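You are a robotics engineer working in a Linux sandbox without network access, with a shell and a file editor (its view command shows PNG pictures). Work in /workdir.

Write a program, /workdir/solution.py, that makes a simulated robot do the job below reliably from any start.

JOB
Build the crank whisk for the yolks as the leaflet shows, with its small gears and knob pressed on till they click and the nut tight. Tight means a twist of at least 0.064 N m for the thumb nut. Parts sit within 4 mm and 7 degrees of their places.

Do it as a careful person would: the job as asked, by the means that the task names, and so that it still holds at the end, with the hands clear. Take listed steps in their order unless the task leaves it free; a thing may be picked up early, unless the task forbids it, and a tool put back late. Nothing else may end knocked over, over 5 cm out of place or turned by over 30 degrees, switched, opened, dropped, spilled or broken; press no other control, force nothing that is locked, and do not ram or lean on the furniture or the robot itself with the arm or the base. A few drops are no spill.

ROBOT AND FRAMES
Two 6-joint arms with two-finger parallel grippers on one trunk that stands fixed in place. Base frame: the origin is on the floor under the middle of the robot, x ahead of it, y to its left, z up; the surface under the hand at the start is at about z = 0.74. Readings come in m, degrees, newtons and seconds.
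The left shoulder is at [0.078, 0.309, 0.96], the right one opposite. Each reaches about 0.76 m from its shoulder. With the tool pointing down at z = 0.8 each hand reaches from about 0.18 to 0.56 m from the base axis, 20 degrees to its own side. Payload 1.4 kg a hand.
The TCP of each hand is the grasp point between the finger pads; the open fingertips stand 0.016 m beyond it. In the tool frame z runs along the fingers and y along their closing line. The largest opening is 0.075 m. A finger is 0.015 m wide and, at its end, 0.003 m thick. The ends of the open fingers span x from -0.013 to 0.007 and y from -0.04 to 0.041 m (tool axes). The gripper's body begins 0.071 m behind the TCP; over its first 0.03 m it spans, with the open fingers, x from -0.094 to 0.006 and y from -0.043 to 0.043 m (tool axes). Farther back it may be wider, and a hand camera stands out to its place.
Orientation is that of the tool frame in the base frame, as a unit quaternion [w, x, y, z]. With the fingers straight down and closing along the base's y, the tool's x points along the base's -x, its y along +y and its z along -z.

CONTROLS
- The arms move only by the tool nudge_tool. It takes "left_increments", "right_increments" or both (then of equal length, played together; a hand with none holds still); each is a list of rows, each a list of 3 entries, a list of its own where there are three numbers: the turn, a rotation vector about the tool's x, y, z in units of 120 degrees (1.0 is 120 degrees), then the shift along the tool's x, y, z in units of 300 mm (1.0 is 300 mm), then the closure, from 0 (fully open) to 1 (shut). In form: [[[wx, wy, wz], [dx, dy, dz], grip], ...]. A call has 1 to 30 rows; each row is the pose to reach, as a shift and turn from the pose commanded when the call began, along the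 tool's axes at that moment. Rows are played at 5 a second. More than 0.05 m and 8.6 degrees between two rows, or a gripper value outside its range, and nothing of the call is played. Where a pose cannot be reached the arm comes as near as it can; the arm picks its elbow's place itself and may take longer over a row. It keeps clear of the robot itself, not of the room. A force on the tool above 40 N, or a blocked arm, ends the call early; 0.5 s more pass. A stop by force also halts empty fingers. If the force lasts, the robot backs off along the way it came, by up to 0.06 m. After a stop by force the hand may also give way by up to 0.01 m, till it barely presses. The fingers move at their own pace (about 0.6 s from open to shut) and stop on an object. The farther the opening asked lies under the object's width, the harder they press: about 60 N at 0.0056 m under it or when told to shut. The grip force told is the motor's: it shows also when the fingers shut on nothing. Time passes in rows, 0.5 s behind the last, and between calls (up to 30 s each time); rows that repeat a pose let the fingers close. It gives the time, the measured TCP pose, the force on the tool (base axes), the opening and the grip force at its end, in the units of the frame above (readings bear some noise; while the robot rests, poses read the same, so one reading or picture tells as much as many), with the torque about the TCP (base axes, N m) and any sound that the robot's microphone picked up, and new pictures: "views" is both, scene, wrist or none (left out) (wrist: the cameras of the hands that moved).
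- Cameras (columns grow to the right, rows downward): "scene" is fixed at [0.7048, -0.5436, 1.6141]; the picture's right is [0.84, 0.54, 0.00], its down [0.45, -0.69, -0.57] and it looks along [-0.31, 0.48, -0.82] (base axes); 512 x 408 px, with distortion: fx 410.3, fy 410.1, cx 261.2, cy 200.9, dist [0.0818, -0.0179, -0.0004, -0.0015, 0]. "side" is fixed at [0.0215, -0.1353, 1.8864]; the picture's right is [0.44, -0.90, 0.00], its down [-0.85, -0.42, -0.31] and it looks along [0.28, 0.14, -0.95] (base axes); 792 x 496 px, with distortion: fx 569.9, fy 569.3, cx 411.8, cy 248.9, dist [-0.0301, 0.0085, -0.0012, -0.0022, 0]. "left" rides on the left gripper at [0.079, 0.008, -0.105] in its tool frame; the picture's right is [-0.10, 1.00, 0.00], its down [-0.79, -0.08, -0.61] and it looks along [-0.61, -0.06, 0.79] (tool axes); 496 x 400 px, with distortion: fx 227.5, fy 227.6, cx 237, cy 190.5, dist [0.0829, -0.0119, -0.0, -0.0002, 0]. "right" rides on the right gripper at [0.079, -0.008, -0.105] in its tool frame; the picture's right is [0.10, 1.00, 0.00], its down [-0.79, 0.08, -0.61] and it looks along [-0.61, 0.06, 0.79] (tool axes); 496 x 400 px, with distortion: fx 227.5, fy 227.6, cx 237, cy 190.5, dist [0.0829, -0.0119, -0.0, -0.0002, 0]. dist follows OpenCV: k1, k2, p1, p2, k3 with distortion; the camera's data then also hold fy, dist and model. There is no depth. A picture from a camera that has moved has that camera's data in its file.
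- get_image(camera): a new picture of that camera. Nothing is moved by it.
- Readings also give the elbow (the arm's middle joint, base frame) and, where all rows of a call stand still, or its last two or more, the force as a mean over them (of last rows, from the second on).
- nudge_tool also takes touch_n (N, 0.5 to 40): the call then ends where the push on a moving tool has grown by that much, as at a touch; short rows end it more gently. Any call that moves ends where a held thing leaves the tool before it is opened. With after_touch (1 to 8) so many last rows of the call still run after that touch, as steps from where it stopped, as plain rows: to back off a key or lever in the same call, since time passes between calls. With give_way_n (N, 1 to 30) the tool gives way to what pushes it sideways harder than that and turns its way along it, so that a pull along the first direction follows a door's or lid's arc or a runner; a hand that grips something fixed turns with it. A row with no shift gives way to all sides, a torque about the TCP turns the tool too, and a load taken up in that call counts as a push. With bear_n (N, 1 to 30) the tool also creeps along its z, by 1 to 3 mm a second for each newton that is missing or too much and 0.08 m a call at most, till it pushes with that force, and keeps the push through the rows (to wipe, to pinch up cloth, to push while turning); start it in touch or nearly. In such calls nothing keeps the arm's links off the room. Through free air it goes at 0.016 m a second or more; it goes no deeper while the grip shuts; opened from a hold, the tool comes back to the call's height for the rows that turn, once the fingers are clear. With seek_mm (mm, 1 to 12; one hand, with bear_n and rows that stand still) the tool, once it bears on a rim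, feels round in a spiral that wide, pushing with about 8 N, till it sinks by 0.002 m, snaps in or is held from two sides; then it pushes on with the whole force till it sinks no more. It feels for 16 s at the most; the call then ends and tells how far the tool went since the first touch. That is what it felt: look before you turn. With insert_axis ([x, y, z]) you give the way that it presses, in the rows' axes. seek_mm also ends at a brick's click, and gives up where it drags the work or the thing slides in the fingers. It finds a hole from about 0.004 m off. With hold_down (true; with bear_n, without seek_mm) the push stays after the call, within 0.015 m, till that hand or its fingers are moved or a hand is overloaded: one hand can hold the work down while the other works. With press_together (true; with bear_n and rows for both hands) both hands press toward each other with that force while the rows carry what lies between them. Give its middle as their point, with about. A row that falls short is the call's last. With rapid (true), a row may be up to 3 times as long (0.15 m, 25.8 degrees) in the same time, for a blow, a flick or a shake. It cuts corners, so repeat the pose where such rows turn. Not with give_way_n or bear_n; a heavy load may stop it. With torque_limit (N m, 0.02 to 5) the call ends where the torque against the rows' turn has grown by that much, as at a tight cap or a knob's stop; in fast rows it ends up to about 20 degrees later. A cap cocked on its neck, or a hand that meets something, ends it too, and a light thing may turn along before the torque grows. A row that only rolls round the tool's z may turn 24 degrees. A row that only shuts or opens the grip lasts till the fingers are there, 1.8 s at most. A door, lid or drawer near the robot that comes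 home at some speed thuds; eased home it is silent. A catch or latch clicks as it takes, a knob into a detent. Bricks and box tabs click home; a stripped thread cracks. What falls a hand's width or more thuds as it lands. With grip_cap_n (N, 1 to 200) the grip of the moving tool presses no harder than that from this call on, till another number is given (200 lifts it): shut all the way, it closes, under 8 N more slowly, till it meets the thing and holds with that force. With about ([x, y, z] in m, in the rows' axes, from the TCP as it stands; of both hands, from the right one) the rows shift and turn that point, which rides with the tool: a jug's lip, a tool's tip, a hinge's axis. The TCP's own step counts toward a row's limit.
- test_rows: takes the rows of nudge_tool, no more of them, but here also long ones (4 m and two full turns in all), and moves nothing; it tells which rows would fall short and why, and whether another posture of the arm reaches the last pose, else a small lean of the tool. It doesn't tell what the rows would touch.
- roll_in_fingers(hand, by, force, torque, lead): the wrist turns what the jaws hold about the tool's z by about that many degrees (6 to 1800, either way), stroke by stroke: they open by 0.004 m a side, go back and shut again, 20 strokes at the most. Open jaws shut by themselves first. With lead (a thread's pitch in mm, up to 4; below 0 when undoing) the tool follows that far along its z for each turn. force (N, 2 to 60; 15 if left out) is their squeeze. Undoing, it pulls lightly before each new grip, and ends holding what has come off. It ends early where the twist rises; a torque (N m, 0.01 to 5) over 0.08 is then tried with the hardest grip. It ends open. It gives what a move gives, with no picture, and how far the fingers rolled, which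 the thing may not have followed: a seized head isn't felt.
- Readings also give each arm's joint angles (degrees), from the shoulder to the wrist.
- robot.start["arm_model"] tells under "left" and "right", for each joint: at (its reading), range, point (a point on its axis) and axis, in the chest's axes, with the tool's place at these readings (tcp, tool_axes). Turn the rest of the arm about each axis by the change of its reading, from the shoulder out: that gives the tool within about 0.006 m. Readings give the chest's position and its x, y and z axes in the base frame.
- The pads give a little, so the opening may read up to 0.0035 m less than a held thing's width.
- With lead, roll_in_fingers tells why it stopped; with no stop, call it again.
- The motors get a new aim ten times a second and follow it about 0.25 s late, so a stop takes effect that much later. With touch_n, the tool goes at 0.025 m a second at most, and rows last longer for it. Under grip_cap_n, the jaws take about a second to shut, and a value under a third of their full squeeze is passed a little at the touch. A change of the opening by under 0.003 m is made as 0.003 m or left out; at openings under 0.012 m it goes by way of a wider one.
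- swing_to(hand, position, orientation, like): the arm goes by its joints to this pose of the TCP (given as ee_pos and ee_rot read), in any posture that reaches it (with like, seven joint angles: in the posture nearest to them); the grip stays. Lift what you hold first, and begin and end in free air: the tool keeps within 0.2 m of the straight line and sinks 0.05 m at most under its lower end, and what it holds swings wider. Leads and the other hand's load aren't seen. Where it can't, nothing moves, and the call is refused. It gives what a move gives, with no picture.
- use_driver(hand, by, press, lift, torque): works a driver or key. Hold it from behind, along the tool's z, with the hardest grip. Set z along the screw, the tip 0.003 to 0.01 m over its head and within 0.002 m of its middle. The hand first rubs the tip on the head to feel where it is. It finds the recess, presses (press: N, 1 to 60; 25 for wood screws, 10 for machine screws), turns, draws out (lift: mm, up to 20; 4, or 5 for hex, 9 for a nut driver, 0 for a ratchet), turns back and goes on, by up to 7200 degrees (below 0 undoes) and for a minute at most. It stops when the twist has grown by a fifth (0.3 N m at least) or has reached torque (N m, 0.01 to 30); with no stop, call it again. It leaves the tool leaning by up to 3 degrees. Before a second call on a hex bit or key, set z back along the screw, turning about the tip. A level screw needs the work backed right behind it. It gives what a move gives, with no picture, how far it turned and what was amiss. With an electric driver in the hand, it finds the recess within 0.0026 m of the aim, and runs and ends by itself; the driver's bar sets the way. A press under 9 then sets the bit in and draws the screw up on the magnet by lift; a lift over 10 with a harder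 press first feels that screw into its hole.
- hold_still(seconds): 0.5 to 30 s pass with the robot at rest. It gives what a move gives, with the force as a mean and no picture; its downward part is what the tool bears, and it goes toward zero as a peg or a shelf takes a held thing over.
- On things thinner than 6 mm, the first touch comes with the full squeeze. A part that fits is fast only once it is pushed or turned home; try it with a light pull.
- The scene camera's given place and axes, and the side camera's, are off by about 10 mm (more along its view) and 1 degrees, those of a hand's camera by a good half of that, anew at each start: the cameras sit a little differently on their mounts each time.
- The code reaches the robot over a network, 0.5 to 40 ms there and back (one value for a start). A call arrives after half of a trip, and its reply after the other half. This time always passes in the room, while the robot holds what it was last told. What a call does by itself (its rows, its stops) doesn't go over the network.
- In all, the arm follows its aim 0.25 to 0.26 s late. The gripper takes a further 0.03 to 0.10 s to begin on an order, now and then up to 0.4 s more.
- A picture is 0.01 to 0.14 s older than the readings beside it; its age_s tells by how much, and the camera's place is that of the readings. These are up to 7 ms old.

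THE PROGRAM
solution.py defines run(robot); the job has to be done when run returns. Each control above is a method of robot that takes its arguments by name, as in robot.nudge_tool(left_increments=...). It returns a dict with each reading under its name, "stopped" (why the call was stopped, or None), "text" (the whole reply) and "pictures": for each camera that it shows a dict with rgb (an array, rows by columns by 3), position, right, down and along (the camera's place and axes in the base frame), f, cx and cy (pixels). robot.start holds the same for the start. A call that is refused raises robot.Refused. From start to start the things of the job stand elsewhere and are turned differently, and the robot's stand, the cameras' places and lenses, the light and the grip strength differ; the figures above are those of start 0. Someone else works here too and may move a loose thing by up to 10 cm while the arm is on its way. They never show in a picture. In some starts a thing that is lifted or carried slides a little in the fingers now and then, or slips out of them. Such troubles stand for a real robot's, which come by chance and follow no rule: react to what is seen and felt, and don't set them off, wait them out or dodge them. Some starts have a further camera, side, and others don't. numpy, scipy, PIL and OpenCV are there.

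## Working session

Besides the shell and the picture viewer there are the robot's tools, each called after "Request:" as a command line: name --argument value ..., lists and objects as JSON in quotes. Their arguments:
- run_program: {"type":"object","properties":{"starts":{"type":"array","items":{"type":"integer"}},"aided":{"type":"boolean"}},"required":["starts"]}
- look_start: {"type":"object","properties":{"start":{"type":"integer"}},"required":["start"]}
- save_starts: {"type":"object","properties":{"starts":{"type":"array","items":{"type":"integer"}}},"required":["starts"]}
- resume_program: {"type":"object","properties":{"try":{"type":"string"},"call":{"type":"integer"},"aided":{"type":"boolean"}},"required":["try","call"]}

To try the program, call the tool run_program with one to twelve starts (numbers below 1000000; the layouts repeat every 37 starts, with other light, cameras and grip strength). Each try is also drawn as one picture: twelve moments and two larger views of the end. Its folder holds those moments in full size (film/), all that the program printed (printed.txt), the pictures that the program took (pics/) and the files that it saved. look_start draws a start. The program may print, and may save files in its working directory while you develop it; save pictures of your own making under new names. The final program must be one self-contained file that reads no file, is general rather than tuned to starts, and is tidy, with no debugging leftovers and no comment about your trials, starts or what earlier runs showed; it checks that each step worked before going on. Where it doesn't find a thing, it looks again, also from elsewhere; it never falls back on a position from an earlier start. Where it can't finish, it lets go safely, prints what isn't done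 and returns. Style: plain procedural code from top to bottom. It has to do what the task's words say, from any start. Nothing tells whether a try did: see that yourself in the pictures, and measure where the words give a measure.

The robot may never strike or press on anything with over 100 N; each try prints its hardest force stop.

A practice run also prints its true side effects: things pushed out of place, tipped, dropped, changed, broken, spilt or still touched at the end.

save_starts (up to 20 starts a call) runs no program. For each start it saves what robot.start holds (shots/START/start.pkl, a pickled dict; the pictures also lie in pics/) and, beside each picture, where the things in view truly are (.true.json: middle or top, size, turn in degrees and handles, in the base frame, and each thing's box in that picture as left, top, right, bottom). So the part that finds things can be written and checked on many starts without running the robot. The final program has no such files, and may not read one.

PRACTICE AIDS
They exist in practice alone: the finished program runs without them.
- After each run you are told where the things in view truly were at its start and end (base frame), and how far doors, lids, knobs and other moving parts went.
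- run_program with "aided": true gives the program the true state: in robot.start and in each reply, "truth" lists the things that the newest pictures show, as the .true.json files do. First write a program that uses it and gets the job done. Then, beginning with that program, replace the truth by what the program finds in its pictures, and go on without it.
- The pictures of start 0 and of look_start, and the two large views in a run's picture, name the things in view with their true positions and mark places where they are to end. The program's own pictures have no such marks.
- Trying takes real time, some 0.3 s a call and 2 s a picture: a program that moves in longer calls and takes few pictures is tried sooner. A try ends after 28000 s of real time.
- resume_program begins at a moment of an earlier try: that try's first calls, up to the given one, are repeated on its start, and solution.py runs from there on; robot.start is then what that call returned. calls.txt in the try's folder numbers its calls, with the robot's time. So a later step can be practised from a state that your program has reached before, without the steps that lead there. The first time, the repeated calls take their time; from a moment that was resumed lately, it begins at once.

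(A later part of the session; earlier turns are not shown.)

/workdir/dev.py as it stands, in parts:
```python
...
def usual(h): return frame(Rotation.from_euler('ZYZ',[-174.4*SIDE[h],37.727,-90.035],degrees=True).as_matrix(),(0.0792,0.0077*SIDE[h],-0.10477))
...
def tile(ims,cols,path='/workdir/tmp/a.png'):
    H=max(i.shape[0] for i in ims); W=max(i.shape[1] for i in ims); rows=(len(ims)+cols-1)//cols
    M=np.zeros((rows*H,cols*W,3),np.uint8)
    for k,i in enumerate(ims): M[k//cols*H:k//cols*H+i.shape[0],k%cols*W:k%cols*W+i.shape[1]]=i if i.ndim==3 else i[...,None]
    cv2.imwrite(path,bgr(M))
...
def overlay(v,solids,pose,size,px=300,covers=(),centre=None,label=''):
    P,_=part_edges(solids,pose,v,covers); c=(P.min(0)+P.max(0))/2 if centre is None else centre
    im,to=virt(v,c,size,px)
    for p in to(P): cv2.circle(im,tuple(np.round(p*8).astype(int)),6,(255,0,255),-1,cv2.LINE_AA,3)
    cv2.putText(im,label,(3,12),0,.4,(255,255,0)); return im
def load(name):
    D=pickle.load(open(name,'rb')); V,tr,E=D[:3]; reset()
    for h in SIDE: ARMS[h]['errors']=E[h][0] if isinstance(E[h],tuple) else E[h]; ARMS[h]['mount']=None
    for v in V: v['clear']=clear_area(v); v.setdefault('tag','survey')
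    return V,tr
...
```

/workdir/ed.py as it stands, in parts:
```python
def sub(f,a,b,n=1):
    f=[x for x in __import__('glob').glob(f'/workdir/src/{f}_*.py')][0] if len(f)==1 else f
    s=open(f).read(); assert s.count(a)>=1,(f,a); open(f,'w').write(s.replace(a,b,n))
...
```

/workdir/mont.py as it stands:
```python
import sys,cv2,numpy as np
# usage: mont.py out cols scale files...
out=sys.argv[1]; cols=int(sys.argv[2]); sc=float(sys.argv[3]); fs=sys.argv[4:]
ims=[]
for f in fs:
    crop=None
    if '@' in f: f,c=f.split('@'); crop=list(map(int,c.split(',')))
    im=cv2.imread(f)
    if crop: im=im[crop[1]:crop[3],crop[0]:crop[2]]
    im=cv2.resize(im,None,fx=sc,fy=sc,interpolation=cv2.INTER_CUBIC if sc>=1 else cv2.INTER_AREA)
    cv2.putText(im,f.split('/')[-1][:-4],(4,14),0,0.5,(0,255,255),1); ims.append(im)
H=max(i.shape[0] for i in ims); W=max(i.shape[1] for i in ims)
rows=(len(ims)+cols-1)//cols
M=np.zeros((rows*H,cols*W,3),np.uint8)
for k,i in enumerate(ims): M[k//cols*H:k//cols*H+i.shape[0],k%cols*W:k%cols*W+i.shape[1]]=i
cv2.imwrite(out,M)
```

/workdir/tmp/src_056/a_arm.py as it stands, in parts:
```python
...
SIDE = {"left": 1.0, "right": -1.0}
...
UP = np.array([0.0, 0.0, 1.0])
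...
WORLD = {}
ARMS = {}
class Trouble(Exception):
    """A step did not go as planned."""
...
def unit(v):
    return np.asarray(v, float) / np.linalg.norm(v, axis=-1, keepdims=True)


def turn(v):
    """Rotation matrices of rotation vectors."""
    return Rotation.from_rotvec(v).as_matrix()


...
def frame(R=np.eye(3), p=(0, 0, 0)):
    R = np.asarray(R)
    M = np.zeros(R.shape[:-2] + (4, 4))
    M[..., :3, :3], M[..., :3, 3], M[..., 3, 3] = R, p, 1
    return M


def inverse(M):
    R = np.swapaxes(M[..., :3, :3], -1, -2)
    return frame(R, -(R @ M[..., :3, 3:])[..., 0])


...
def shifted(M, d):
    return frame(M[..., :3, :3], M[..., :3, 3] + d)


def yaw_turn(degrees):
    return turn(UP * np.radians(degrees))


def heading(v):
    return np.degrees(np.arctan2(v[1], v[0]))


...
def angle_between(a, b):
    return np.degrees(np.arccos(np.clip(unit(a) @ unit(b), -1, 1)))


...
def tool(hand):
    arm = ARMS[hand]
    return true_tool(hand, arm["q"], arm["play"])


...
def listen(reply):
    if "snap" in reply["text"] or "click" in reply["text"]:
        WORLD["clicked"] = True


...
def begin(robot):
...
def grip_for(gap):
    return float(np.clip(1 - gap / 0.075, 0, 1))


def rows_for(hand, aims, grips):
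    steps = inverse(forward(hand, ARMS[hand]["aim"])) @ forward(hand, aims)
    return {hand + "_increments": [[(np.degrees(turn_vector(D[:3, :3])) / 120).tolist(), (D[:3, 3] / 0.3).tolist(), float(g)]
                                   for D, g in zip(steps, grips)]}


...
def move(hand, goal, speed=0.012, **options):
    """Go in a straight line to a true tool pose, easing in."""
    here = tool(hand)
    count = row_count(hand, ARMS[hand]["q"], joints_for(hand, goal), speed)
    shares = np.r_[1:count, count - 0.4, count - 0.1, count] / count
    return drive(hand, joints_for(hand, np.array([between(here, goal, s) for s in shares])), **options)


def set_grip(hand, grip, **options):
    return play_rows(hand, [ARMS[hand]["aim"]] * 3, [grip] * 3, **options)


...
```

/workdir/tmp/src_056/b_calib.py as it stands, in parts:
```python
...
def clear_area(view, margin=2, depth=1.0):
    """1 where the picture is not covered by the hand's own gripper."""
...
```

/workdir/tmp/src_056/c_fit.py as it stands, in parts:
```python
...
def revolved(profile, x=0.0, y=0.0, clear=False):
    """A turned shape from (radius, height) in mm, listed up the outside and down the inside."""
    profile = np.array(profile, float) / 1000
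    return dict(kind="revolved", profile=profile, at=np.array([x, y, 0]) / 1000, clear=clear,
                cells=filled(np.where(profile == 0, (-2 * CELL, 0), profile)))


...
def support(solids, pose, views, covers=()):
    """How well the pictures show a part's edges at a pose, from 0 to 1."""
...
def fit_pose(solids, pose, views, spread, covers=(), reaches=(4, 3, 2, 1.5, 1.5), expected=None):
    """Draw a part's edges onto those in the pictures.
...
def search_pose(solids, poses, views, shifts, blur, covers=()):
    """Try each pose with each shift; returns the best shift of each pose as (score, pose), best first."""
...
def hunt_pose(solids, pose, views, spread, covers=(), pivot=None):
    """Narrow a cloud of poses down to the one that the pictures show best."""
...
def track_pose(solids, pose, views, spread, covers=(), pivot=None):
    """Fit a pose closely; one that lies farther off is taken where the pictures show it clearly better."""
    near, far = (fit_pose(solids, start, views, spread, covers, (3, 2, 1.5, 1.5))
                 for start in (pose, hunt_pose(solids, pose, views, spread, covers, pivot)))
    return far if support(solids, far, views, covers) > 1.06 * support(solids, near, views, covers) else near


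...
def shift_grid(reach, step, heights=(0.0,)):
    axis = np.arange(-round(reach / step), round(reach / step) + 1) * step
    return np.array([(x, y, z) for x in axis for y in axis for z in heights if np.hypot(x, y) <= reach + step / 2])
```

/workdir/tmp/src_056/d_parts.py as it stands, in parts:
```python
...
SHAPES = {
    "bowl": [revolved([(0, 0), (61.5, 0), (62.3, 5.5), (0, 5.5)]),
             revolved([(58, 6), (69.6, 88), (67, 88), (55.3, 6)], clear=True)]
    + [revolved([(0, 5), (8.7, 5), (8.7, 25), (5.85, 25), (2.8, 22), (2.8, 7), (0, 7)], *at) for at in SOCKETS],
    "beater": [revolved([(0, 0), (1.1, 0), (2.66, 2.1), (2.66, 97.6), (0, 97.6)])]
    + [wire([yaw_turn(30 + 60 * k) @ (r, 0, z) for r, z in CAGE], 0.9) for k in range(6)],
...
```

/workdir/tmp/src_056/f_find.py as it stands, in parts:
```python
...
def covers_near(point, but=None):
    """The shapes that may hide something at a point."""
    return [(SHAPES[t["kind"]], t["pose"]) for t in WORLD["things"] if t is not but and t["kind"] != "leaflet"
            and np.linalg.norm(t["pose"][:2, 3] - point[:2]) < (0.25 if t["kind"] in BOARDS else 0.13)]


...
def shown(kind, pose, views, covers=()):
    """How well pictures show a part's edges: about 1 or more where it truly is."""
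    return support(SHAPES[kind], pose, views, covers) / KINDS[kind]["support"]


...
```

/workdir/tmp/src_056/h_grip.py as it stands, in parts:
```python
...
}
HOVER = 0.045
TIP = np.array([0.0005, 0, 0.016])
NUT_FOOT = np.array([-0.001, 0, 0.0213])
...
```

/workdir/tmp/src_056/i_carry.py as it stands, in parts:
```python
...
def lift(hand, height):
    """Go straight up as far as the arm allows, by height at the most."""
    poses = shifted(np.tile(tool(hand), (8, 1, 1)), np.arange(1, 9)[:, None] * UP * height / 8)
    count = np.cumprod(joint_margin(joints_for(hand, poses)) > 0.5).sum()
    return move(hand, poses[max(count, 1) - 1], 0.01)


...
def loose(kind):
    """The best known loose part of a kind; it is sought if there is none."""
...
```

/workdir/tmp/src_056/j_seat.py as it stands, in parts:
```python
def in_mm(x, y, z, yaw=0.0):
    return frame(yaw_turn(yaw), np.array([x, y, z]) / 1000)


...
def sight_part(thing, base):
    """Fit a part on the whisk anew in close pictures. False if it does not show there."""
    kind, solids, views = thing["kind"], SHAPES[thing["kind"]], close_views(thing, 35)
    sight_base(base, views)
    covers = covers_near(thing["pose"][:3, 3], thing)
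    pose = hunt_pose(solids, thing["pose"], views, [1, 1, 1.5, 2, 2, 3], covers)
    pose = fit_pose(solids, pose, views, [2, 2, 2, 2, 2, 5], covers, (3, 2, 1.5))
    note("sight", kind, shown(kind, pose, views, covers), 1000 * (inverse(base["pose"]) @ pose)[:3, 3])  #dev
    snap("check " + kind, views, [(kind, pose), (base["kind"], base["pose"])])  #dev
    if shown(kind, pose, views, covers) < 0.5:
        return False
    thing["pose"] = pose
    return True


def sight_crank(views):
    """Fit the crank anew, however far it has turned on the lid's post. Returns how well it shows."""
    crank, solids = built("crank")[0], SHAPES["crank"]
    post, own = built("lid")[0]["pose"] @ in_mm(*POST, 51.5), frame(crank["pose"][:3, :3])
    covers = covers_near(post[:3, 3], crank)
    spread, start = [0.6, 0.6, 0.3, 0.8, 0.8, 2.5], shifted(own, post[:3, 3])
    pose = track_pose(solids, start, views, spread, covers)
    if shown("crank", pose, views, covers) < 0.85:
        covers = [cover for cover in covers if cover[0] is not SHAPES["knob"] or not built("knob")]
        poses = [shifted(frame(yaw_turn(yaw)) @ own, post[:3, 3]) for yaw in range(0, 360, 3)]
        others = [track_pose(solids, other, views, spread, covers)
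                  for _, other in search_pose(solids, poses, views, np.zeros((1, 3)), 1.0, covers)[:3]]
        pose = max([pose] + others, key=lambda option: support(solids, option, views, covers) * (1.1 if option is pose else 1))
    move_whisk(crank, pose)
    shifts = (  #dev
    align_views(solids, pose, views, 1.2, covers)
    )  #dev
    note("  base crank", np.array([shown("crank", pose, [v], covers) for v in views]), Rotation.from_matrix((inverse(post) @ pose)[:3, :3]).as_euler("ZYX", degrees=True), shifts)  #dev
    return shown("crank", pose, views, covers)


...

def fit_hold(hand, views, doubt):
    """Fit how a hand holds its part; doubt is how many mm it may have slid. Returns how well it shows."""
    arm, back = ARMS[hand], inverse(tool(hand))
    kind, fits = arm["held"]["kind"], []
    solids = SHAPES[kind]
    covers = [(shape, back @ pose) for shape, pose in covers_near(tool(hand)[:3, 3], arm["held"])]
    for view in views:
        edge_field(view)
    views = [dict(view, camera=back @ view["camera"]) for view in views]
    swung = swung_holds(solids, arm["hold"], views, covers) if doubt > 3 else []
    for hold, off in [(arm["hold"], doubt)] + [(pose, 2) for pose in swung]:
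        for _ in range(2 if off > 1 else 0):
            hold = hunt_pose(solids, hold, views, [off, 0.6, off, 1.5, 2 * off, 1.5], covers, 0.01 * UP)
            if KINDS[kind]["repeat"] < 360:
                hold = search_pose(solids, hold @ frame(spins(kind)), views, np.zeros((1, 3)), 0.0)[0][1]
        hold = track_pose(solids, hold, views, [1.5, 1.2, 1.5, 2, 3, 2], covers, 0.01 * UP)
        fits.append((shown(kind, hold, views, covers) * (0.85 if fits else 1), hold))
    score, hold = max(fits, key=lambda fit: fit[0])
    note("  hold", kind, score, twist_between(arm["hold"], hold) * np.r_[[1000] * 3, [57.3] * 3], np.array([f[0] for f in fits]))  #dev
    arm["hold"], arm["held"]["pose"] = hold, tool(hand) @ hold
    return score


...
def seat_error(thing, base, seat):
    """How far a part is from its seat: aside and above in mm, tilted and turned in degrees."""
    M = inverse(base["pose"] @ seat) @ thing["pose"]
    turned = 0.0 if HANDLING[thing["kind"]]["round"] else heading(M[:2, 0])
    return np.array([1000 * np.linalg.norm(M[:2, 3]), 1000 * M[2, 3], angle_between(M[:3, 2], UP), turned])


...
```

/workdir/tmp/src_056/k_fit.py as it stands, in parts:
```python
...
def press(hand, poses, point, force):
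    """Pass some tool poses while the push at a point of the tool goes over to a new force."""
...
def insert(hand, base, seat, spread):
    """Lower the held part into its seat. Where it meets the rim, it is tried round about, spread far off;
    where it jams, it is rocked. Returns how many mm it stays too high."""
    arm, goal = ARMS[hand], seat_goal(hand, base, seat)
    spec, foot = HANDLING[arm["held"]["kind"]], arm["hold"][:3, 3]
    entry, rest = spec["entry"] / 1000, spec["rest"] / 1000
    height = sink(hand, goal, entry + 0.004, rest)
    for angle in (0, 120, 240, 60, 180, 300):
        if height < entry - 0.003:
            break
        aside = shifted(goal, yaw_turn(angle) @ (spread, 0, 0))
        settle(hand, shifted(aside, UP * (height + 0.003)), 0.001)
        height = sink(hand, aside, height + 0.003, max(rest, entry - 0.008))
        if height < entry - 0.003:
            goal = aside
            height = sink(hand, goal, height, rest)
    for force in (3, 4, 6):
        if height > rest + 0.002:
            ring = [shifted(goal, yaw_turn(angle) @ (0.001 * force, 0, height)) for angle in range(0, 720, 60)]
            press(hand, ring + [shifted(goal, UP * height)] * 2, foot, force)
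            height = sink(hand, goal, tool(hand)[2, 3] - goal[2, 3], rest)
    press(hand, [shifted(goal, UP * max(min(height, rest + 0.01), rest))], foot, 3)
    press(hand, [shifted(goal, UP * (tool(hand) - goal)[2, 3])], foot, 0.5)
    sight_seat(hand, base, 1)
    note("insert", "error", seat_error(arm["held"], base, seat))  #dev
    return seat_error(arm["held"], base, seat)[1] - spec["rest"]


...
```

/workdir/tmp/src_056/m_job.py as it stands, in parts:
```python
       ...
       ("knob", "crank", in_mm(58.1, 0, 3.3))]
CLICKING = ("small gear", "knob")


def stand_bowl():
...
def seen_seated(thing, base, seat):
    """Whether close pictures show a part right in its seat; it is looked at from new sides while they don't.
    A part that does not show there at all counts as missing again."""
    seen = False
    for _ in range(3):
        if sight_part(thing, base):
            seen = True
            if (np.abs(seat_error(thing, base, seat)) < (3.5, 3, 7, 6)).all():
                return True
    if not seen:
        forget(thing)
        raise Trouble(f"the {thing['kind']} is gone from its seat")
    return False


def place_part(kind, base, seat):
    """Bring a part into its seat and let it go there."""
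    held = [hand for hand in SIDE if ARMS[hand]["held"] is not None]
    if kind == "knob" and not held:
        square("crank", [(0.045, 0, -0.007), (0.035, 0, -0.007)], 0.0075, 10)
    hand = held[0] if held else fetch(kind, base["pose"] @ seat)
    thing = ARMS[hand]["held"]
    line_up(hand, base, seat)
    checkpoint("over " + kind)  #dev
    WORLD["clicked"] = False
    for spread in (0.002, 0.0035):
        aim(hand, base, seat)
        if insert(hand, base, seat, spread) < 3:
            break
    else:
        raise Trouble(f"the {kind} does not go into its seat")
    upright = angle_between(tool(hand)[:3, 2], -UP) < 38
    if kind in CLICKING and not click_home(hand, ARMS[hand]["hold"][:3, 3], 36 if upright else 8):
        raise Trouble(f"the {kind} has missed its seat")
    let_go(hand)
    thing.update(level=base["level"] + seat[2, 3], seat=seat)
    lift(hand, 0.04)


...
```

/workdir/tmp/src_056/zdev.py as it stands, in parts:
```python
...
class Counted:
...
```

View /workdir/tmp/a.png

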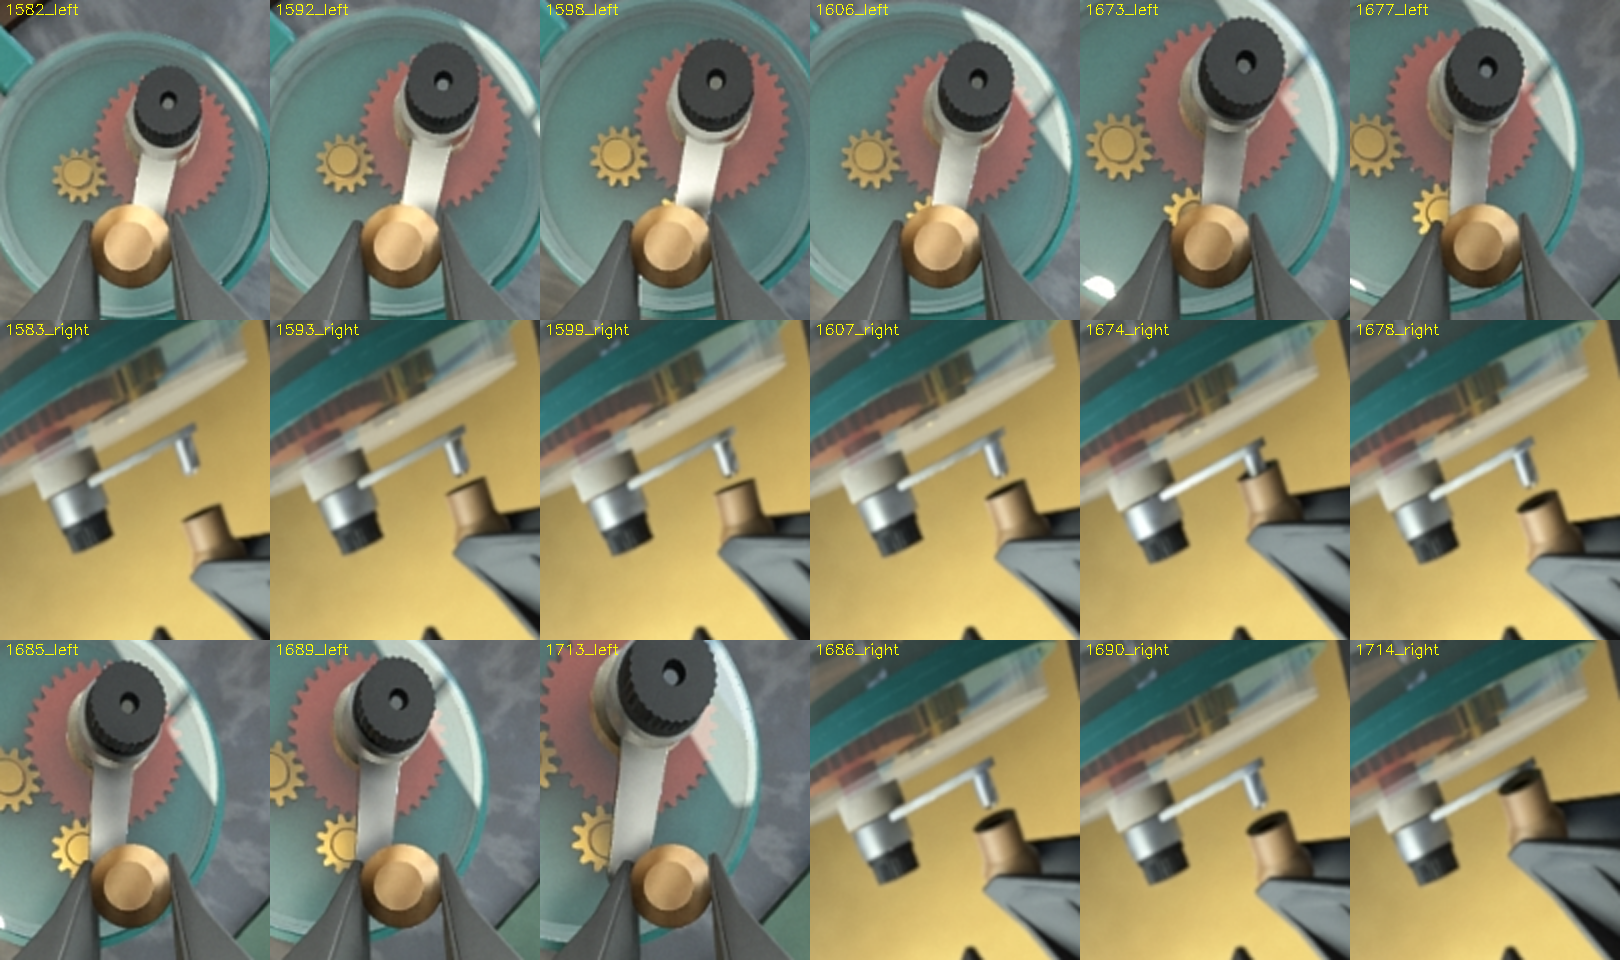

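```bash
cd /workdir && cat > t104.py <<'E'
import glob,gzip,pickle,numpy as np,collections
np.set_printoptions(precision=1,suppress=True,linewidth=220)
R=collections.defaultdict(list); C=[]
for d in sorted(glob.glob('runs/050_start*')):
    per=collections.defaultdict(list)
    for f in sorted(glob.glob(d+'/*_seat*.pgz')):
        V,items,things,table,tr=pickle.load(gzip.open(f))
        kind,pose=items[0]; H=np.linalg.inv(V[0]['tool'])@pose
        per[kind].append(np.degrees(np.arcsin(H[1,2])))
        if kind=='knob': C.append(np.degrees(np.arcsin(items[1][1][2,:2])))
    for k,v in per.items(): R[k].append(np.array(v))
for k,v in R.items():
    a=np.concatenate(v); print(k,len(a),'rms %.1f'%np.sqrt((a**2).mean()),'p95 %.1f'%np.percentile(abs(a),95),'max %.1f'%abs(a).max())
    for s in v:
        if abs(s).max()>3 or k=='knob': print('    ',s)
C=np.array(C); print('crank',C.mean(0),C.std(0),C.min(0),C.max(0))
E
time python3 t104.py; grep -n "def track_pose" -A16 src/c_fit.py; grep -n "def hunt_pose" -A30 src/c_fit.py;  grep -n "def fit_pose" -A40 src/c_fit.py
```

```text
beater 88 rms 0.7 p95 1.2 max 2.7
lid 46 rms 0.3 p95 0.5 max 0.7
small gear 67 rms 0.8 p95 1.9 max 2.6
drive gear 30 rms 0.5 p95 0.9 max 1.0
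cover 35 rms 0.4 p95 0.6 max 1.3
crank 32 rms 0.6 p95 1.2 max 1.8
nut 34 rms 1.2 p95 2.5 max 4.2
     [4.2 1.6 2.7 1.3 0.3]
knob 36 rms 0.9 p95 1.5 max 3.0
     [1.  1.1 1. ]
     [ 0.  -0.8 -0.2 -0.2  0.2]
     [-0.4 -0.3 -0.4 -0.1]
     [0.5 0.4 0.2]
     [-1.3 -0.7 -0.9]
     [-0.6 -0.2  0.6]
     [0.6 0.3 1.4]
     [ 0.   0.5  0.3 -0.5]
     [-0.5 -1.3 -1.8 -3.  -1.5]
     [ 0.2  0.  -0.3]
crank [-2.  -0.3] [0.7 0.7] [-3.  -1.6] [-0.1  1.3]
237:def track_pose(solids, pose, views, spread, covers=(), pivot=None):
238-    """Fit a pose closely; one that lies farther off is taken where the pictures show it clearly better."""
239-    near, far = (fit_pose(solids, start, views, spread, covers, (3, 2, 1.5, 1.5))
240-                 for start in (pose, hunt_pose(solids, pose, views, spread, covers, pivot)))
241-    return far if support(solids, far, views, covers) > 1.06 * support(solids, near, views, covers) else near
242-
243-
244-def apparent_pose(solids, pose, view, across, along, covers):
245-    """Where one picture shows a thing, which may be some mm off across and along the line of sight."""
246-    sight = unit(pose[:3, 3] - view["camera"][:3, 3])
247-    side = unit(np.cross(view["camera"][:3, 1], sight))
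248-    axes = frame(np.array([side, np.cross(sight, side), sight]))
249-    edge_field(view)
250-    return inverse(axes) @ track_pose(solids, axes @ pose, [dict(view, camera=axes @ view["camera"])],
251-                                      [across, across, along, 0.1, 0.1, 0.1], [(s, axes @ M) for s, M in covers])
252-
253-
221:def hunt_pose(solids, pose, views, spread, covers=(), pivot=None):
222-    """Narrow a cloud of poses down to the one that the pictures show best."""
223-    random = np.random.default_rng(0)
224-    lever = np.zeros(3) if pivot is None else pose[:3, 3] - pivot
225-    scale = np.array(spread) * np.r_[[1e-3] * 3, [np.pi / 180] * 3]
226-    scores = twist_scores(solids, pose, views, covers, 0.002)
227-    cloud = random.normal(size=(900, 6))
228-    for blur, keep, step in ((2.0, 60, 0.4), (1.0, 40, 0.25), (1.0, 30, 0.15), (0.0, 20, 0.1), (0.0, 10, 0.05),
229-                             (0.0, 1, 0)):
230-        twists = cloud * scale
231-        twists[:, :3] += np.cross(twists[:, 3:], lever)
232-        best = np.argsort(0.002 * (cloud ** 2).sum(1) - scores(twists, blur))[:keep]
233-        cloud = np.r_[cloud[best], cloud[random.choice(best, 300)] + step * random.normal(size=(300, 6))]
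234-    return nudged(pose, twists[best[0]])
235-
236-
237-def track_pose(solids, pose, views, spread, covers=(), pivot=None):
238-    """Fit a pose closely; one that lies farther off is taken where the pictures show it clearly better."""
239-    near, far = (fit_pose(solids, start, views, spread, covers, (3, 2, 1.5, 1.5))
240-                 for start in (pose, hunt_pose(solids, pose, views, spread, covers, pivot)))
241-    return far if support(solids, far, views, covers) > 1.06 * support(solids, near, views, covers) else near
242-
243-
244-def apparent_pose(solids, pose, view, across, along, covers):
245-    """Where one picture shows a thing, which may be some mm off across and along the line of sight."""
246-    sight = unit(pose[:3, 3] - view["camera"][:3, 3])
247-    side = unit(np.cross(view["camera"][:3, 1], sight))
248-    axes = frame(np.array([side, np.cross(sight, side), sight]))
249-    edge_field(view)
250-    return inverse(axes) @ track_pose(solids, axes @ pose, [dict(view, camera=axes @ view["camera"])],
251-                                      [across, across, along, 0.1, 0.1, 0.1], [(s, axes @ M) for s, M in covers])
165:def fit_pose(solids, pose, views, spread, covers=(), reaches=(4, 3, 2, 1.5, 1.5), expected=None):
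166-    """Draw a part's edges onto those in the pictures.
167-
168-    spread tells how far (mm and degrees, along and about the axes of the views' frame) it may be from expected.
169-    """
170-    expected = pose if expected is None else expected
171-    prior = np.diag((np.array(spread) * np.r_[[1e-3] * 3, [np.pi / 180] * 3]) ** -2.0)
172-    for reach in reaches:
173-        normal, slope = prior.copy(), prior @ twist_between(pose, expected)
174-        for view in views:
175-            points, tangents = part_edges(solids, pose, view, covers)
176-            spots, normals = edge_pixels(view, points, tangents)
177-            if len(spots) < 5:
178-                continue
179-            miss, sure = edge_misses(view, spots, normals, reach)
180-            shift = ((project(view, points[:, None] + 1e-5 * np.eye(3)) - spots[:, None]) * normals[:, None]).sum(-1)
181-            J = np.c_[shift / 1e-5, np.cross(points - pose[:3, 3], shift / 1e-5), normals]
182-            weight = 2 * sure / (1 + (2.5 * miss / reach) ** 2)
183-            H, g = J.T @ (J * weight[:, None]), J.T @ (miss * weight)
184-            shake = H[:6, 6:] @ np.linalg.inv(H[6:, 6:] + np.eye(2) / 0.4 ** 2)
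185-            normal += H[:6, :6] - shake @ H[6:, :6]
186-            slope += g[:6] - shake @ g[6:]
187-        pose = nudged(pose, np.linalg.solve(normal, slope))
188-    return pose
189-
190-
191-def twist_scores(solids, pose, views, covers=(), spacing=0.003):
192-    """A function that tells for many small twists of a pose how well the pictures show the part there."""
193-    seen = []
194-    for view in views:
195-        points, tangents = part_edges(solids, pose, view, covers, spacing)
196-        spots, normals = edge_pixels(view, points, tangents)
197-        shift = (project(view, points[:, None] + 1e-3 * np.eye(3)) - spots[:, None]) / 1e-3
198-        moves = np.concatenate([shift, np.cross((points - pose[:3, 3])[..., None], shift, axis=1)], 1)
199-        seen.append((view, spots[:, None], normals[:, None], moves))
200-
201-    def scores(twists, blur):
202-        total, count = 0.0, 10.0
203-        for view, spots, normals, moves in seen:
204-            spots = spots + twists @ moves
205-            total = total + agreement(view, spots, normals, blur).sum(0)
real	0m2.030s
user	0m1.730s
sys	0m0.236s
```

```bash
cd /workdir && python3 - <<'E'
import glob,re,collections,numpy as np
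np.set_printoptions(precision=2,suppress=True,linewidth=200)
S=collections.defaultdict(list); I=collections.defaultdict(list)
for f in glob.glob('runs/04[3-9]_*/log.txt')+glob.glob('runs/050_*/log.txt'):
    kind=None
    for l in open(f):
        m=re.search(r'CHECKPOINT over (.*)',l)
        if m: kind=m[1]
        m=re.search(r'\] sight ([a-z ]+) ([\d.]+)',l)
        if m: S[m[1]].append(float(m[2]))
        m=re.search(r'insert error \[ *([-\d.e+]+) +([-\d.e+]+)',l)
        if m and float(m[2])<4: I[kind].append(float(m[1]))
for k,v in S.items(): v=np.sort(v); print('sight',k,len(v),v[:8],np.median(v))
for k,v in I.items(): v=np.sort(v); print('aside',k,len(v),v[-6:])
E
sed -n 1,64p src/b_calib.py
```

```text
sight beater 43 [0.87 0.88 0.9  0.93 0.94 0.95 0.99 1.02] 1.116
sight lid 21 [1.06 1.12 1.14 1.14 1.16 1.17 1.18 1.21] 1.233
sight small gear 51 [1.67 1.7  1.79 1.84 1.91 1.92 1.98 2.03] 2.256
sight drive gear 21 [0.89 1.41 1.46 1.46 1.48 1.49 1.49 1.53] 1.62
sight cover 21 [1.36 1.42 1.46 1.46 1.48 1.48 1.5  1.51] 1.534
sight crank 21 [1.1  1.26 1.26 1.27 1.28 1.29 1.32 1.33] 1.342
sight nut 73 [0.91 0.93 0.96 0.97 0.98 1.01 1.01 1.01] 1.083
sight knob 39 [1.38 1.41 1.45 1.48 1.49 1.5  1.5  1.51] 1.602
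aside beater 42 [1.97 2.18 2.75 3.2  3.41 3.89]
aside lid 21 [2.74 3.5  3.61 3.78 3.81 4.51]
aside small gear 42 [0.99 0.99 1.17 1.38 1.63 1.71]
aside drive gear 21 [0.89 0.89 0.93 0.95 0.97 1.12]
aside cover 21 [1.12 1.33 1.38 1.46 1.55 1.6 ]
aside crank 21 [0.96 0.96 0.97 0.99 1.05 1.08]
aside nut 21 [1.04 1.06 1.2  1.25 1.27 1.46]
aside knob 20 [0.53 1.03 1.25 1.52 1.58 4.36]


# A finger's outline as its camera sees it (x, outward from the pad, z), and its convex pieces.
FINGER_OUTLINE = np.array([(6.34, 23.68, -52.46), (6.02, 7.42, -13.11), (5.77, 2.7, 14.32), (5.78, 0.14, 14.32),
                           (-4.7, -0.05, 14.35), (-18.17, 0.11, 0.15), (-40.43, 1.5, -25.84)]) / 1000
FINGER_SECTIONS = np.array([(14.4, -4.8, 2.7), (0, -18.3, 5.2), (-13.1, -29.8, 7.4), (-26, -41, 12.8),
                            (-43, -60, 19.8), (-52.5, -80, 23.7), (-58, -94, 24.5), (-71, -94, 24.5)]) / 1000


def project(view, points):
    """Pixels of points given in the base frame."""
    lens, C = view["lens"], view["camera"]
    X = (points - C[:3, 3]) @ C[:3, :3]
    xy = X[..., :2] / np.maximum(X[..., 2:], 1e-3)
    r = np.minimum((xy * xy).sum(-1, keepdims=True), 3.0)
    k1, k2 = lens["dist"][:2]
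    return xy * (1 + k1 * r + k2 * r * r) * (lens["f"], lens["fy"]) + (lens["cx"], lens["cy"])


def sample(image, pixels):
    pixels = np.asarray(pixels, np.float32)
    flat = pixels.reshape(-1, 2)
    padded = np.pad(flat, ((0, 1024 - len(flat) % 1024), (0, 0)))
    values = cv2.remap(image, padded.reshape(-1, 1024, 2), None, cv2.INTER_LINEAR)
    return values.reshape((-1,) + image.shape[2:])[:len(flat)].reshape(pixels.shape[:-1] + image.shape[2:])


def finger_piece(k, side, gap, depth=1.0):
    """Corners of the k-th slice of a finger, no farther back than depth."""
    return np.array([(x, side * (gap / 2 + y), z) for z, back, thick in FINGER_SECTIONS[k:k + 2]
                     for x in (0.006, max(back, -depth)) for y in (0, thick)])


def clear_area(view, margin=2, depth=1.0):
    """1 where the picture is not covered by the hand's own gripper."""
    own = dict(lens=view["lens"], camera=inverse(view["tool"]) @ view["camera"])
    pieces = [finger_piece(k, side, view["gap"], depth) for k in range(7) for side in (-1, 1)]
    pieces.append([(x, y, z) for x in (-0.09, 0.008) for y in (-0.052, 0.052) for z in (-0.11, -0.075)])
    reach = max(0.026 + view["gap"] / 2, 0.04)
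    pieces.append([(x, y, z) for x in (-0.02, 0.008) for y in (-reach, reach) for z in (-0.08, -0.062)])
    mask = np.zeros(view["rgb"].shape[:2], np.uint8)
    for corners in map(np.array, pieces):
        pixels = project(own, ((corners[:, None] + corners[None]) / 2).reshape(-1, 3))
        cv2.fillConvexPoly(mask, cv2.convexHull(np.round(pixels).astype(np.int32)), 1)
    mask = cv2.dilate(mask, cv2.getStructuringElement(cv2.MORPH_ELLIPSE, (2 * margin + 1, 2 * margin + 1)))
    mask[:2] = mask[-2:] = mask[:, :2] = mask[:, -2:] = 1
    return 1 - mask.astype(np.float32)


def make_view(hand, picture):
    arm = ARMS[hand]
    view = dict(hand=hand, rgb=picture["rgb"], lens={k: picture[k] for k in ("f", "fy", "cx", "cy", "dist")},
                q=arm["q"].copy(), play=arm["play"].copy(), gap=arm["gap"])
    locate_view(view)
    return view


def locate_view(view):
    hand = view["hand"]
    view["tool"] = true_tool(hand, view["q"], view["play"])
    view["camera"] = view["tool"] @ camera_mount(hand, ARMS[hand]["errors"])
    view["clear"] = clear_area(view, 2 if "mount" in ARMS[hand] else 14)
```

```bash
cd /workdir && cat > t105.py <<'E'
from dev import *
import json
def pic(run,name):
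    d=json.load(open(f'runs/{run}/pics/{name}.json')); rgb=cv2.imread(f'runs/{run}/pics/{name}.png')[...,::-1].copy()
    h=name.split('_')[1]; C=frame(np.array([d['right'],d['down'],d['along']]).T,d['position']); u,_,vt=np.linalg.svd(C[:3,:3]); C[:3,:3]=u@vt
    v=dict(hand=h,rgb=rgb,lens={k:d[k] for k in ('f','fy','cx','cy','dist')},camera=C,tool=C@inverse(usual(h)),gap=0.03)
    v['clear']=clear_area(v,6); return v
def moved(solids,M):
    out=[]
    for s in solids:
        out.append(revolved(1000*s['profile']+(0,M[2]),M[0],M[1]))
    return out
run='056_start408'; post=np.array([.443,.171,.74+.078+.0515])
crank0=frame(yaw_turn(66)@turn([0,.035,0]),post)
nut=moved(SHAPES['nut'],(0,0,22))
ims=[]
for name in sys.argv[1:]:
    v=pic(run,name); S=SHAPES['crank'][:2]+nut+moved(SHAPES['knob'],(58.1,0,4.5))
    poses=[frame(yaw_turn(y))@frame(crank0[:3,:3]) for y in range(-25,26,5)]
    poses=[shifted(p,post) for p in poses]
    r=search_pose(S,poses,[v],shift_grid(.02,.003,(-.01,0,.01)),2.0)
    best=max((track_pose(S,hunt_pose(S,p,[v],[3,3,4,3,3,4]),[v],[2,2,2,2,2,2]) for _,p in r[:4]),key=lambda p:support(S,p,[v]))
    res=[]
    for h in np.arange(2.5,7.1,.5):
        S2=SHAPES['crank'][:2]+nut+moved(SHAPES['knob'],(58.1,0,h))
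        p=fit_pose(S2,best,[v],[2,2,2,1,1,1],(),(3,2,1.5,1.5)); res.append(support(S2,p,[v]))
    B=SHAPES['crank'][:2]+nut; K=best@in_mm(58.1,0,4.5)
    pb=fit_pose(B,best,[v],[1,1,1,.5,.5,.5],[(SHAPES['knob'],K)],(2,1.5,1.5)); pk=fit_pose(SHAPES['knob'],K,[v],[.1,.1,2,.3,.3,.3],(),(2,1.5,1.5))
    print(name,np.array(res)*100,'h %.2f'%(1000*(inverse(pb)@pk)[2,3]))
    ims.append(overlay(v,S,best,.11,320,label=name))
tile(ims,4,'/workdir/tmp/c%s.png'%sys.argv[1][:4])
E
python3 t105.py 1786_left 1789_left 1826_left 1829_left > tmp/o0.txt & python3 t105.py 1867_left 1870_left 1873_left 1876_left > tmp/o1.txt; wait; cat tmp/o0.txt tmp/o1.txt; python3 mont.py tmp/a.png 1 1.2 tmp/c1786.png tmp/c1867.png
```

```text
1786_left [54.14 54.72 55.32 55.02 54.7  54.59 54.02 54.07 58.49 58.91] h 3.82
1789_left [53.87 56.4  59.24 61.22 63.14 64.91 66.35 67.33 67.76 67.64] h 6.18
1826_left [56.   57.09 60.43 66.27 69.22 70.64 71.38 72.22 72.88 73.07] h 7.22
1829_left [55.3  56.15 56.29 56.16 55.98 55.27 54.18 55.27 55.74 55.8 ] h 3.87
1867_left [55.57 57.21 59.64 61.82 63.32 63.77 63.92 63.99 63.84 62.96] h 6.55
1870_left [60.45 61.39 61.81 62.4  62.68 62.57 62.56 62.53 62.32 61.58] h 5.10
1873_left [58.5  60.12 60.63 61.3  61.85 62.29 62.53 62.99 63.25 63.36] h 5.59
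1876_left [62.2  63.06 63.65 64.05 64.3  64.47 64.65 64.45 64.48 64.34] h 5.40
```

View /workdir/tmp/a.png

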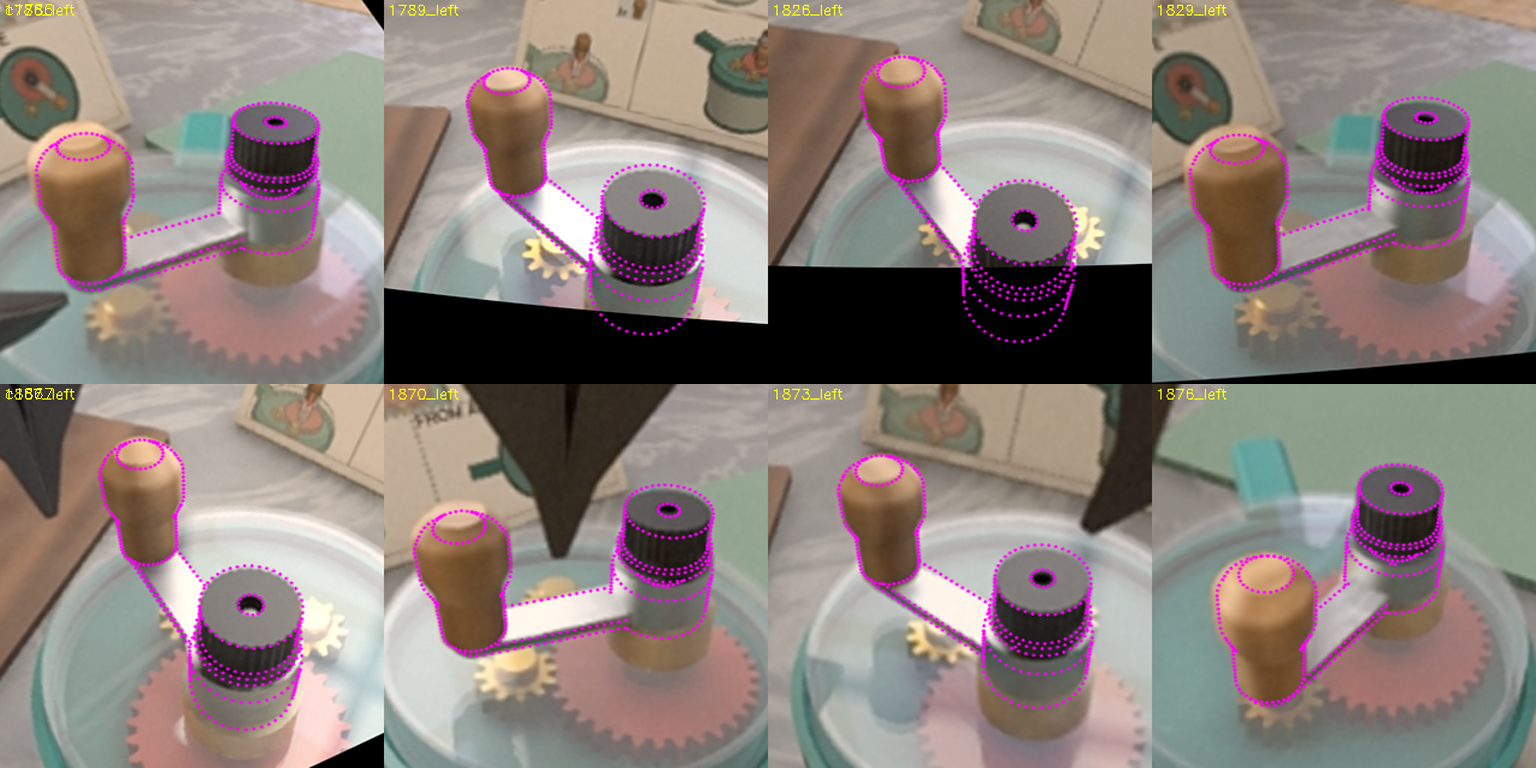

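```bash
cd /workdir && cat ed.py | head -30; python3 - <<'E'
from ed import *
sub('a','''    short = np.any(aims != arm["aim"]) and re.search(r"short: row (\\d+)", robot.test_rows(**rows_for(hand, aims, grips))["text"])
''','''    trial = robot.test_rows(**rows_for(hand, aims, grips)) if np.any(aims != arm["aim"]) else dict(text="")
    listen(trial)
    short = re.search(r"short: row (\\d+)", trial["text"])
''')
sub('j','''def fit_hold(hand, views, doubt):''','''def between_pads(hold, most):
    """A hold, turned back so that the part leans toward neither flat pad by more than some degrees."""
    lean = np.degrees(np.arcsin(hold[1, 2]))
    back = turn(np.radians(lean - np.clip(lean, -most, most)) * unit(np.cross((0, 1, 0), hold[:3, 2])))
    return frame(back, 0.01 * UP) @ shifted(hold, -0.01 * UP)


def fit_hold(hand, views, doubt):''')
sub('j','''        hold = track_pose(solids, hold, views, [1.5, 1.2, 1.5, 2, 3, 2], covers, 0.01 * UP)
        fits.append((shown(kind, hold, views, covers) * (0.85 if fits else 1), hold))
    score, hold = max(fits, key=lambda fit: fit[0])
''','''        hold = track_pose(solids, hold, views, [1.5, 1.2, 1.5, 2, 3, 2], covers, 0.01 * UP)
        fits.append((shown(kind, hold, views, covers) * (0.85 if fits else 1), hold))
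    score, hold = max(fits, key=lambda fit: fit[0])
    hold = between_pads(hold, 4 if kind == "beater" else 1.8)
''')
sub('j','''    covers = covers_near(post[:3, 3], crank)
    spread, start''','''    if angle_between(own[:3, 2], UP) > 4:
        own = frame(yaw_turn(heading(own[:2, 0])))
    covers = covers_near(post[:3, 3], crank)
    spread, start''')
sub('j','''    if shown(kind, pose, views, covers) < 0.5:
        return False
    thing["pose"] = pose''','''    if shown(kind, pose, views, covers) < (0.95 if kind in CLICKING else 0.5):
        return False
    thing["pose"] = pose''')
sub('m','''CLICKING = ("small gear", "knob")
''','')
sub('h','''HOVER = 0.045
''','''CLICKING = ("small gear", "knob")
HOVER = 0.045
''')
sub('m','''    A part that does not show there at all counts as missing again."""''','''    A part that does not show there at all counts as missing again, and one that lies beside its seat as loose."""''')
sub('m','''        raise Trouble(f"the {thing['kind']} is gone from its seat")
    return False''','''        raise Trouble(f"the {thing['kind']} is gone from its seat")
    if seat_error(thing, base, seat)[0] > 8:
        del thing["level"]
        raise Trouble(f"the {thing['kind']} lies beside its seat")
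    return False''')
sub('k','''Returns how many mm it stays too high."""''','''True if it is then seen to be in."""''')
sub('k','''    return seat_error(arm["held"], base, seat)[1] - spec["rest"]''','''    aside, above = seat_error(arm["held"], base, seat)[:2]
    return aside < 8 and above < spec["rest"] + 3''')
sub('m','''        if insert(hand, base, seat, spread) < 3:''','''        if insert(hand, base, seat, spread):''')
E
grep -n "insert(" src/[a-y]_*.py; cat > src/exp17.py <<'E'


def run(robot):
    class Loud(Counted):
        def __getattr__(s, k):
            f = Counted.__getattr__(s, k)
            def g(**a):
                r = f(**a)
                if k == 'test_rows' or 'heard' in r['text']: print(k, [l[:120] for l in r['text'].split('\n') if 'heard' in l or k == 'test_rows'][:3])
                return r
            return g
    robot = Loud(robot)
    robot.start = dict(robot.hold_still(seconds=.6), pictures={h: robot.get_image(camera=h)['pictures'][h] for h in SIDE})
    begin(robot); h = 'left'; ARMS[h]['grip'] = 1.0; WORLD['clicked'] = False
    def tell(tag):
        tr = robot.get_image(camera='scene')['truth'] + robot.get_image(camera='left')['truth']
        print(tag, {t['name']: (t['centre'], t['tilt'], t['foot_top_z']) for t in tr if t['name'] in ('crank knob', 'crank arm', 'beating bowl')}, 'gap', ARMS[h]['gap'])
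    tell('before'); here = tool(h); print('lean', angle_between(here[:3, 2], -UP))
    for force in (8, 13, 17, 21, 25, 29, 33, 36):
        press(h, [here] * 2, TIP, force); print(force, 1000 * (tool(h) - here)[:3, 3], WORLD['clicked'])
    press(h, [here], TIP, 0); lift(h, .01); tell('pressed')
    set_grip(h, grip_for(.04)); set_grip(h, grip_for(.04))
    move(h, shifted(here, here[:3, 2] * .017), .003, free=False)
    for _ in range(4): set_grip(h, 1.0, grip_cap_n=2.5)
    print('grip', ARMS[h]['gap'], WORLD['reply']['left_finger_force']); tell('gripped')
    move(h, shifted(tool(h), UP * .035), .002, free=False); tell('pulled')
E
./build.sh src/zdev.py src/exp17.py
```

```text
def sub(f,a,b,n=1):
    f=[x for x in __import__('glob').glob(f'/workdir/src/{f}_*.py')][0] if len(f)==1 else f
    s=open(f).read(); assert s.count(a)>=1,(f,a); open(f,'w').write(s.replace(a,b,n))
def fn(f,name,new):
    import re,glob
    f=glob.glob(f'/workdir/src/{f}_*.py')[0]; s=open(f).read()
    m=re.search(r'^def '+name+r'\(.*?(?=^\n\n^\S|\Z)',s,re.S|re.M); assert m,name
    open(f,'w').write(s[:m.start()]+new.strip('\n')+'\n'+s[m.end():])
src/k_fit.py:30:def insert(hand, base, seat, spread):
src/m_job.py:76:        if insert(hand, base, seat, spread):
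3153 solution.py
```

Request:
resume_program --try "056_start408" --call 1738 --aided true

```text
start 408: the program ran to its end; ended at 2278 s after 41 calls; force stops 0; side effects: whisk knob is still touched; picture: runs/057_start408/film.png
truly, at the start (base frame, m): beating bowl middle [0.448, 0.18, 0.784], turned -90.0 degrees; wire beater middle [0.385, 0.329, 0.763], turned -52.0 degrees; wire beater middle [0.498, 0.318, 0.755], turned 114.0 degrees; gear lid middle [0.464, 0.582, 0.789], turned -121.0 degrees; drive gear middle [0.583, -0.228, 0.776], turned -87.0 degrees; gear cover middle [0.328, -0.139, 0.767], turned 59.0 degrees; crank arm middle [0.597, 0.23, 0.75], turned 154.0 degrees; small gear middle [0.419, 0.002, 0.758], turned 6.0 degrees; small gear middle [0.347, 0.231, 0.748], turned 96.0 degrees; thumb nut middle [0.407, 0.073, 0.747], turned -14.0 degrees; crank knob middle [0.557, -0.033, 0.762], turned 161.0 degrees; beater board middle [0.482, 0.466, 0.753], turned -71.0 degrees; gear board middle [0.478, -0.132, 0.745], turned -100.0 degrees
truly, at the end (base frame, m): beating bowl middle [0.465, 0.184, 0.784], turned 119.0 degrees; wire beater middle [0.469, 0.215, 0.811], turned 115.0 degrees; wire beater middle [0.489, 0.178, 0.806], turned 113.0 degrees; gear lid middle [0.477, 0.165, 0.863], turned 119.0 degrees; drive gear middle [0.442, 0.177, 0.866], turned -42.0 degrees; gear cover middle [0.463, 0.189, 0.86], turned 119.0 degrees; crank arm middle [0.452, 0.197, 0.891], turned 65.0 degrees; small gear middle [0.489, 0.183, 0.851], turned 24.0 degrees; small gear middle [0.468, 0.219, 0.856], turned 89.0 degrees; thumb nut middle [0.442, 0.172, 0.901], turned 132.0 degrees; crank knob middle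 [0.465, 0.224, 0.91], turned 112.0 degrees; beater board middle [0.482, 0.466, 0.753], turned -71.0 degrees; whisk leaflet middle [0.79, 0.153, 0.873], turned -94.0 degrees; gear board middle [0.478, -0.132, 0.745], turned -100.0 degrees
before {'beating bowl': ([0.466, 0.184, 0.784], 0, [0.74, 0.828]), 'crank arm': ([0.454, 0.194, 0.878], 3, [0.866, 0.89]), 'crank knob': ([0.468, 0.224, 0.892], 2, [0.872, 0.911])} gap 0.0
lean 11.064895047732909
test_rows ['every row is in reach']
8 [-1.7   1.   -2.93] False
test_rows ['every row is in reach']
13 [-2.46  1.77 -4.61] False
test_rows ['every row is in reach']
nudge_tool ['heard: snap']
17 [-2.69  1.86 -5.81] True
test_rows ['every row is in reach']
21 [-3.07  2.26 -7.1 ] True
test_rows ['every row is in reach']
25 [-3.1   2.25 -8.  ] True
test_rows ['every row is in reach']
29 [ -4.78   2.82 -10.07] True
test_rows ['every row is in reach']
33 [ -5.9    2.61 -14.55] True
test_rows ['every row is in reach']
36 [ -6.1    2.94 -15.14] True
test_rows ['every row is in reach']
test_rows ['every row is in reach']
pressed {'beating bowl': ([0.465, 0.184, 0.784], 0, [0.74, 0.828]), 'crank arm': ([0.454, 0.194, 0.878], 2, [0.867, 0.89]), 'crank knob': ([0.467, 0.224, 0.891], 2, [0.871, 0.91])} gap 0.0
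test_rows ['every row is in reach']
grip 0.0246 3.6
gripped {'beating bowl': ([0.465, 0.184, 0.784], 0, [0.74, 0.828]), 'crank arm': ([0.453, 0.193, 0.879], 2, [0.867, 0.89]), 'crank knob': ([0.467, 0.224, 0.891], 2, [0.872, 0.911])} gap 0.0246
test_rows ['every row is in reach']
pulled {'beating bowl': ([0.465, 0.184, 0.784], 0, [0.74, 0.828]), 'crank arm': ([0.452, 0.197, 0.891], 10, [0.874, 0.908]), 'crank knob': ([0.465, 0.224, 0.91], 10, [0.888, 0.931])} gap 0.0253
```

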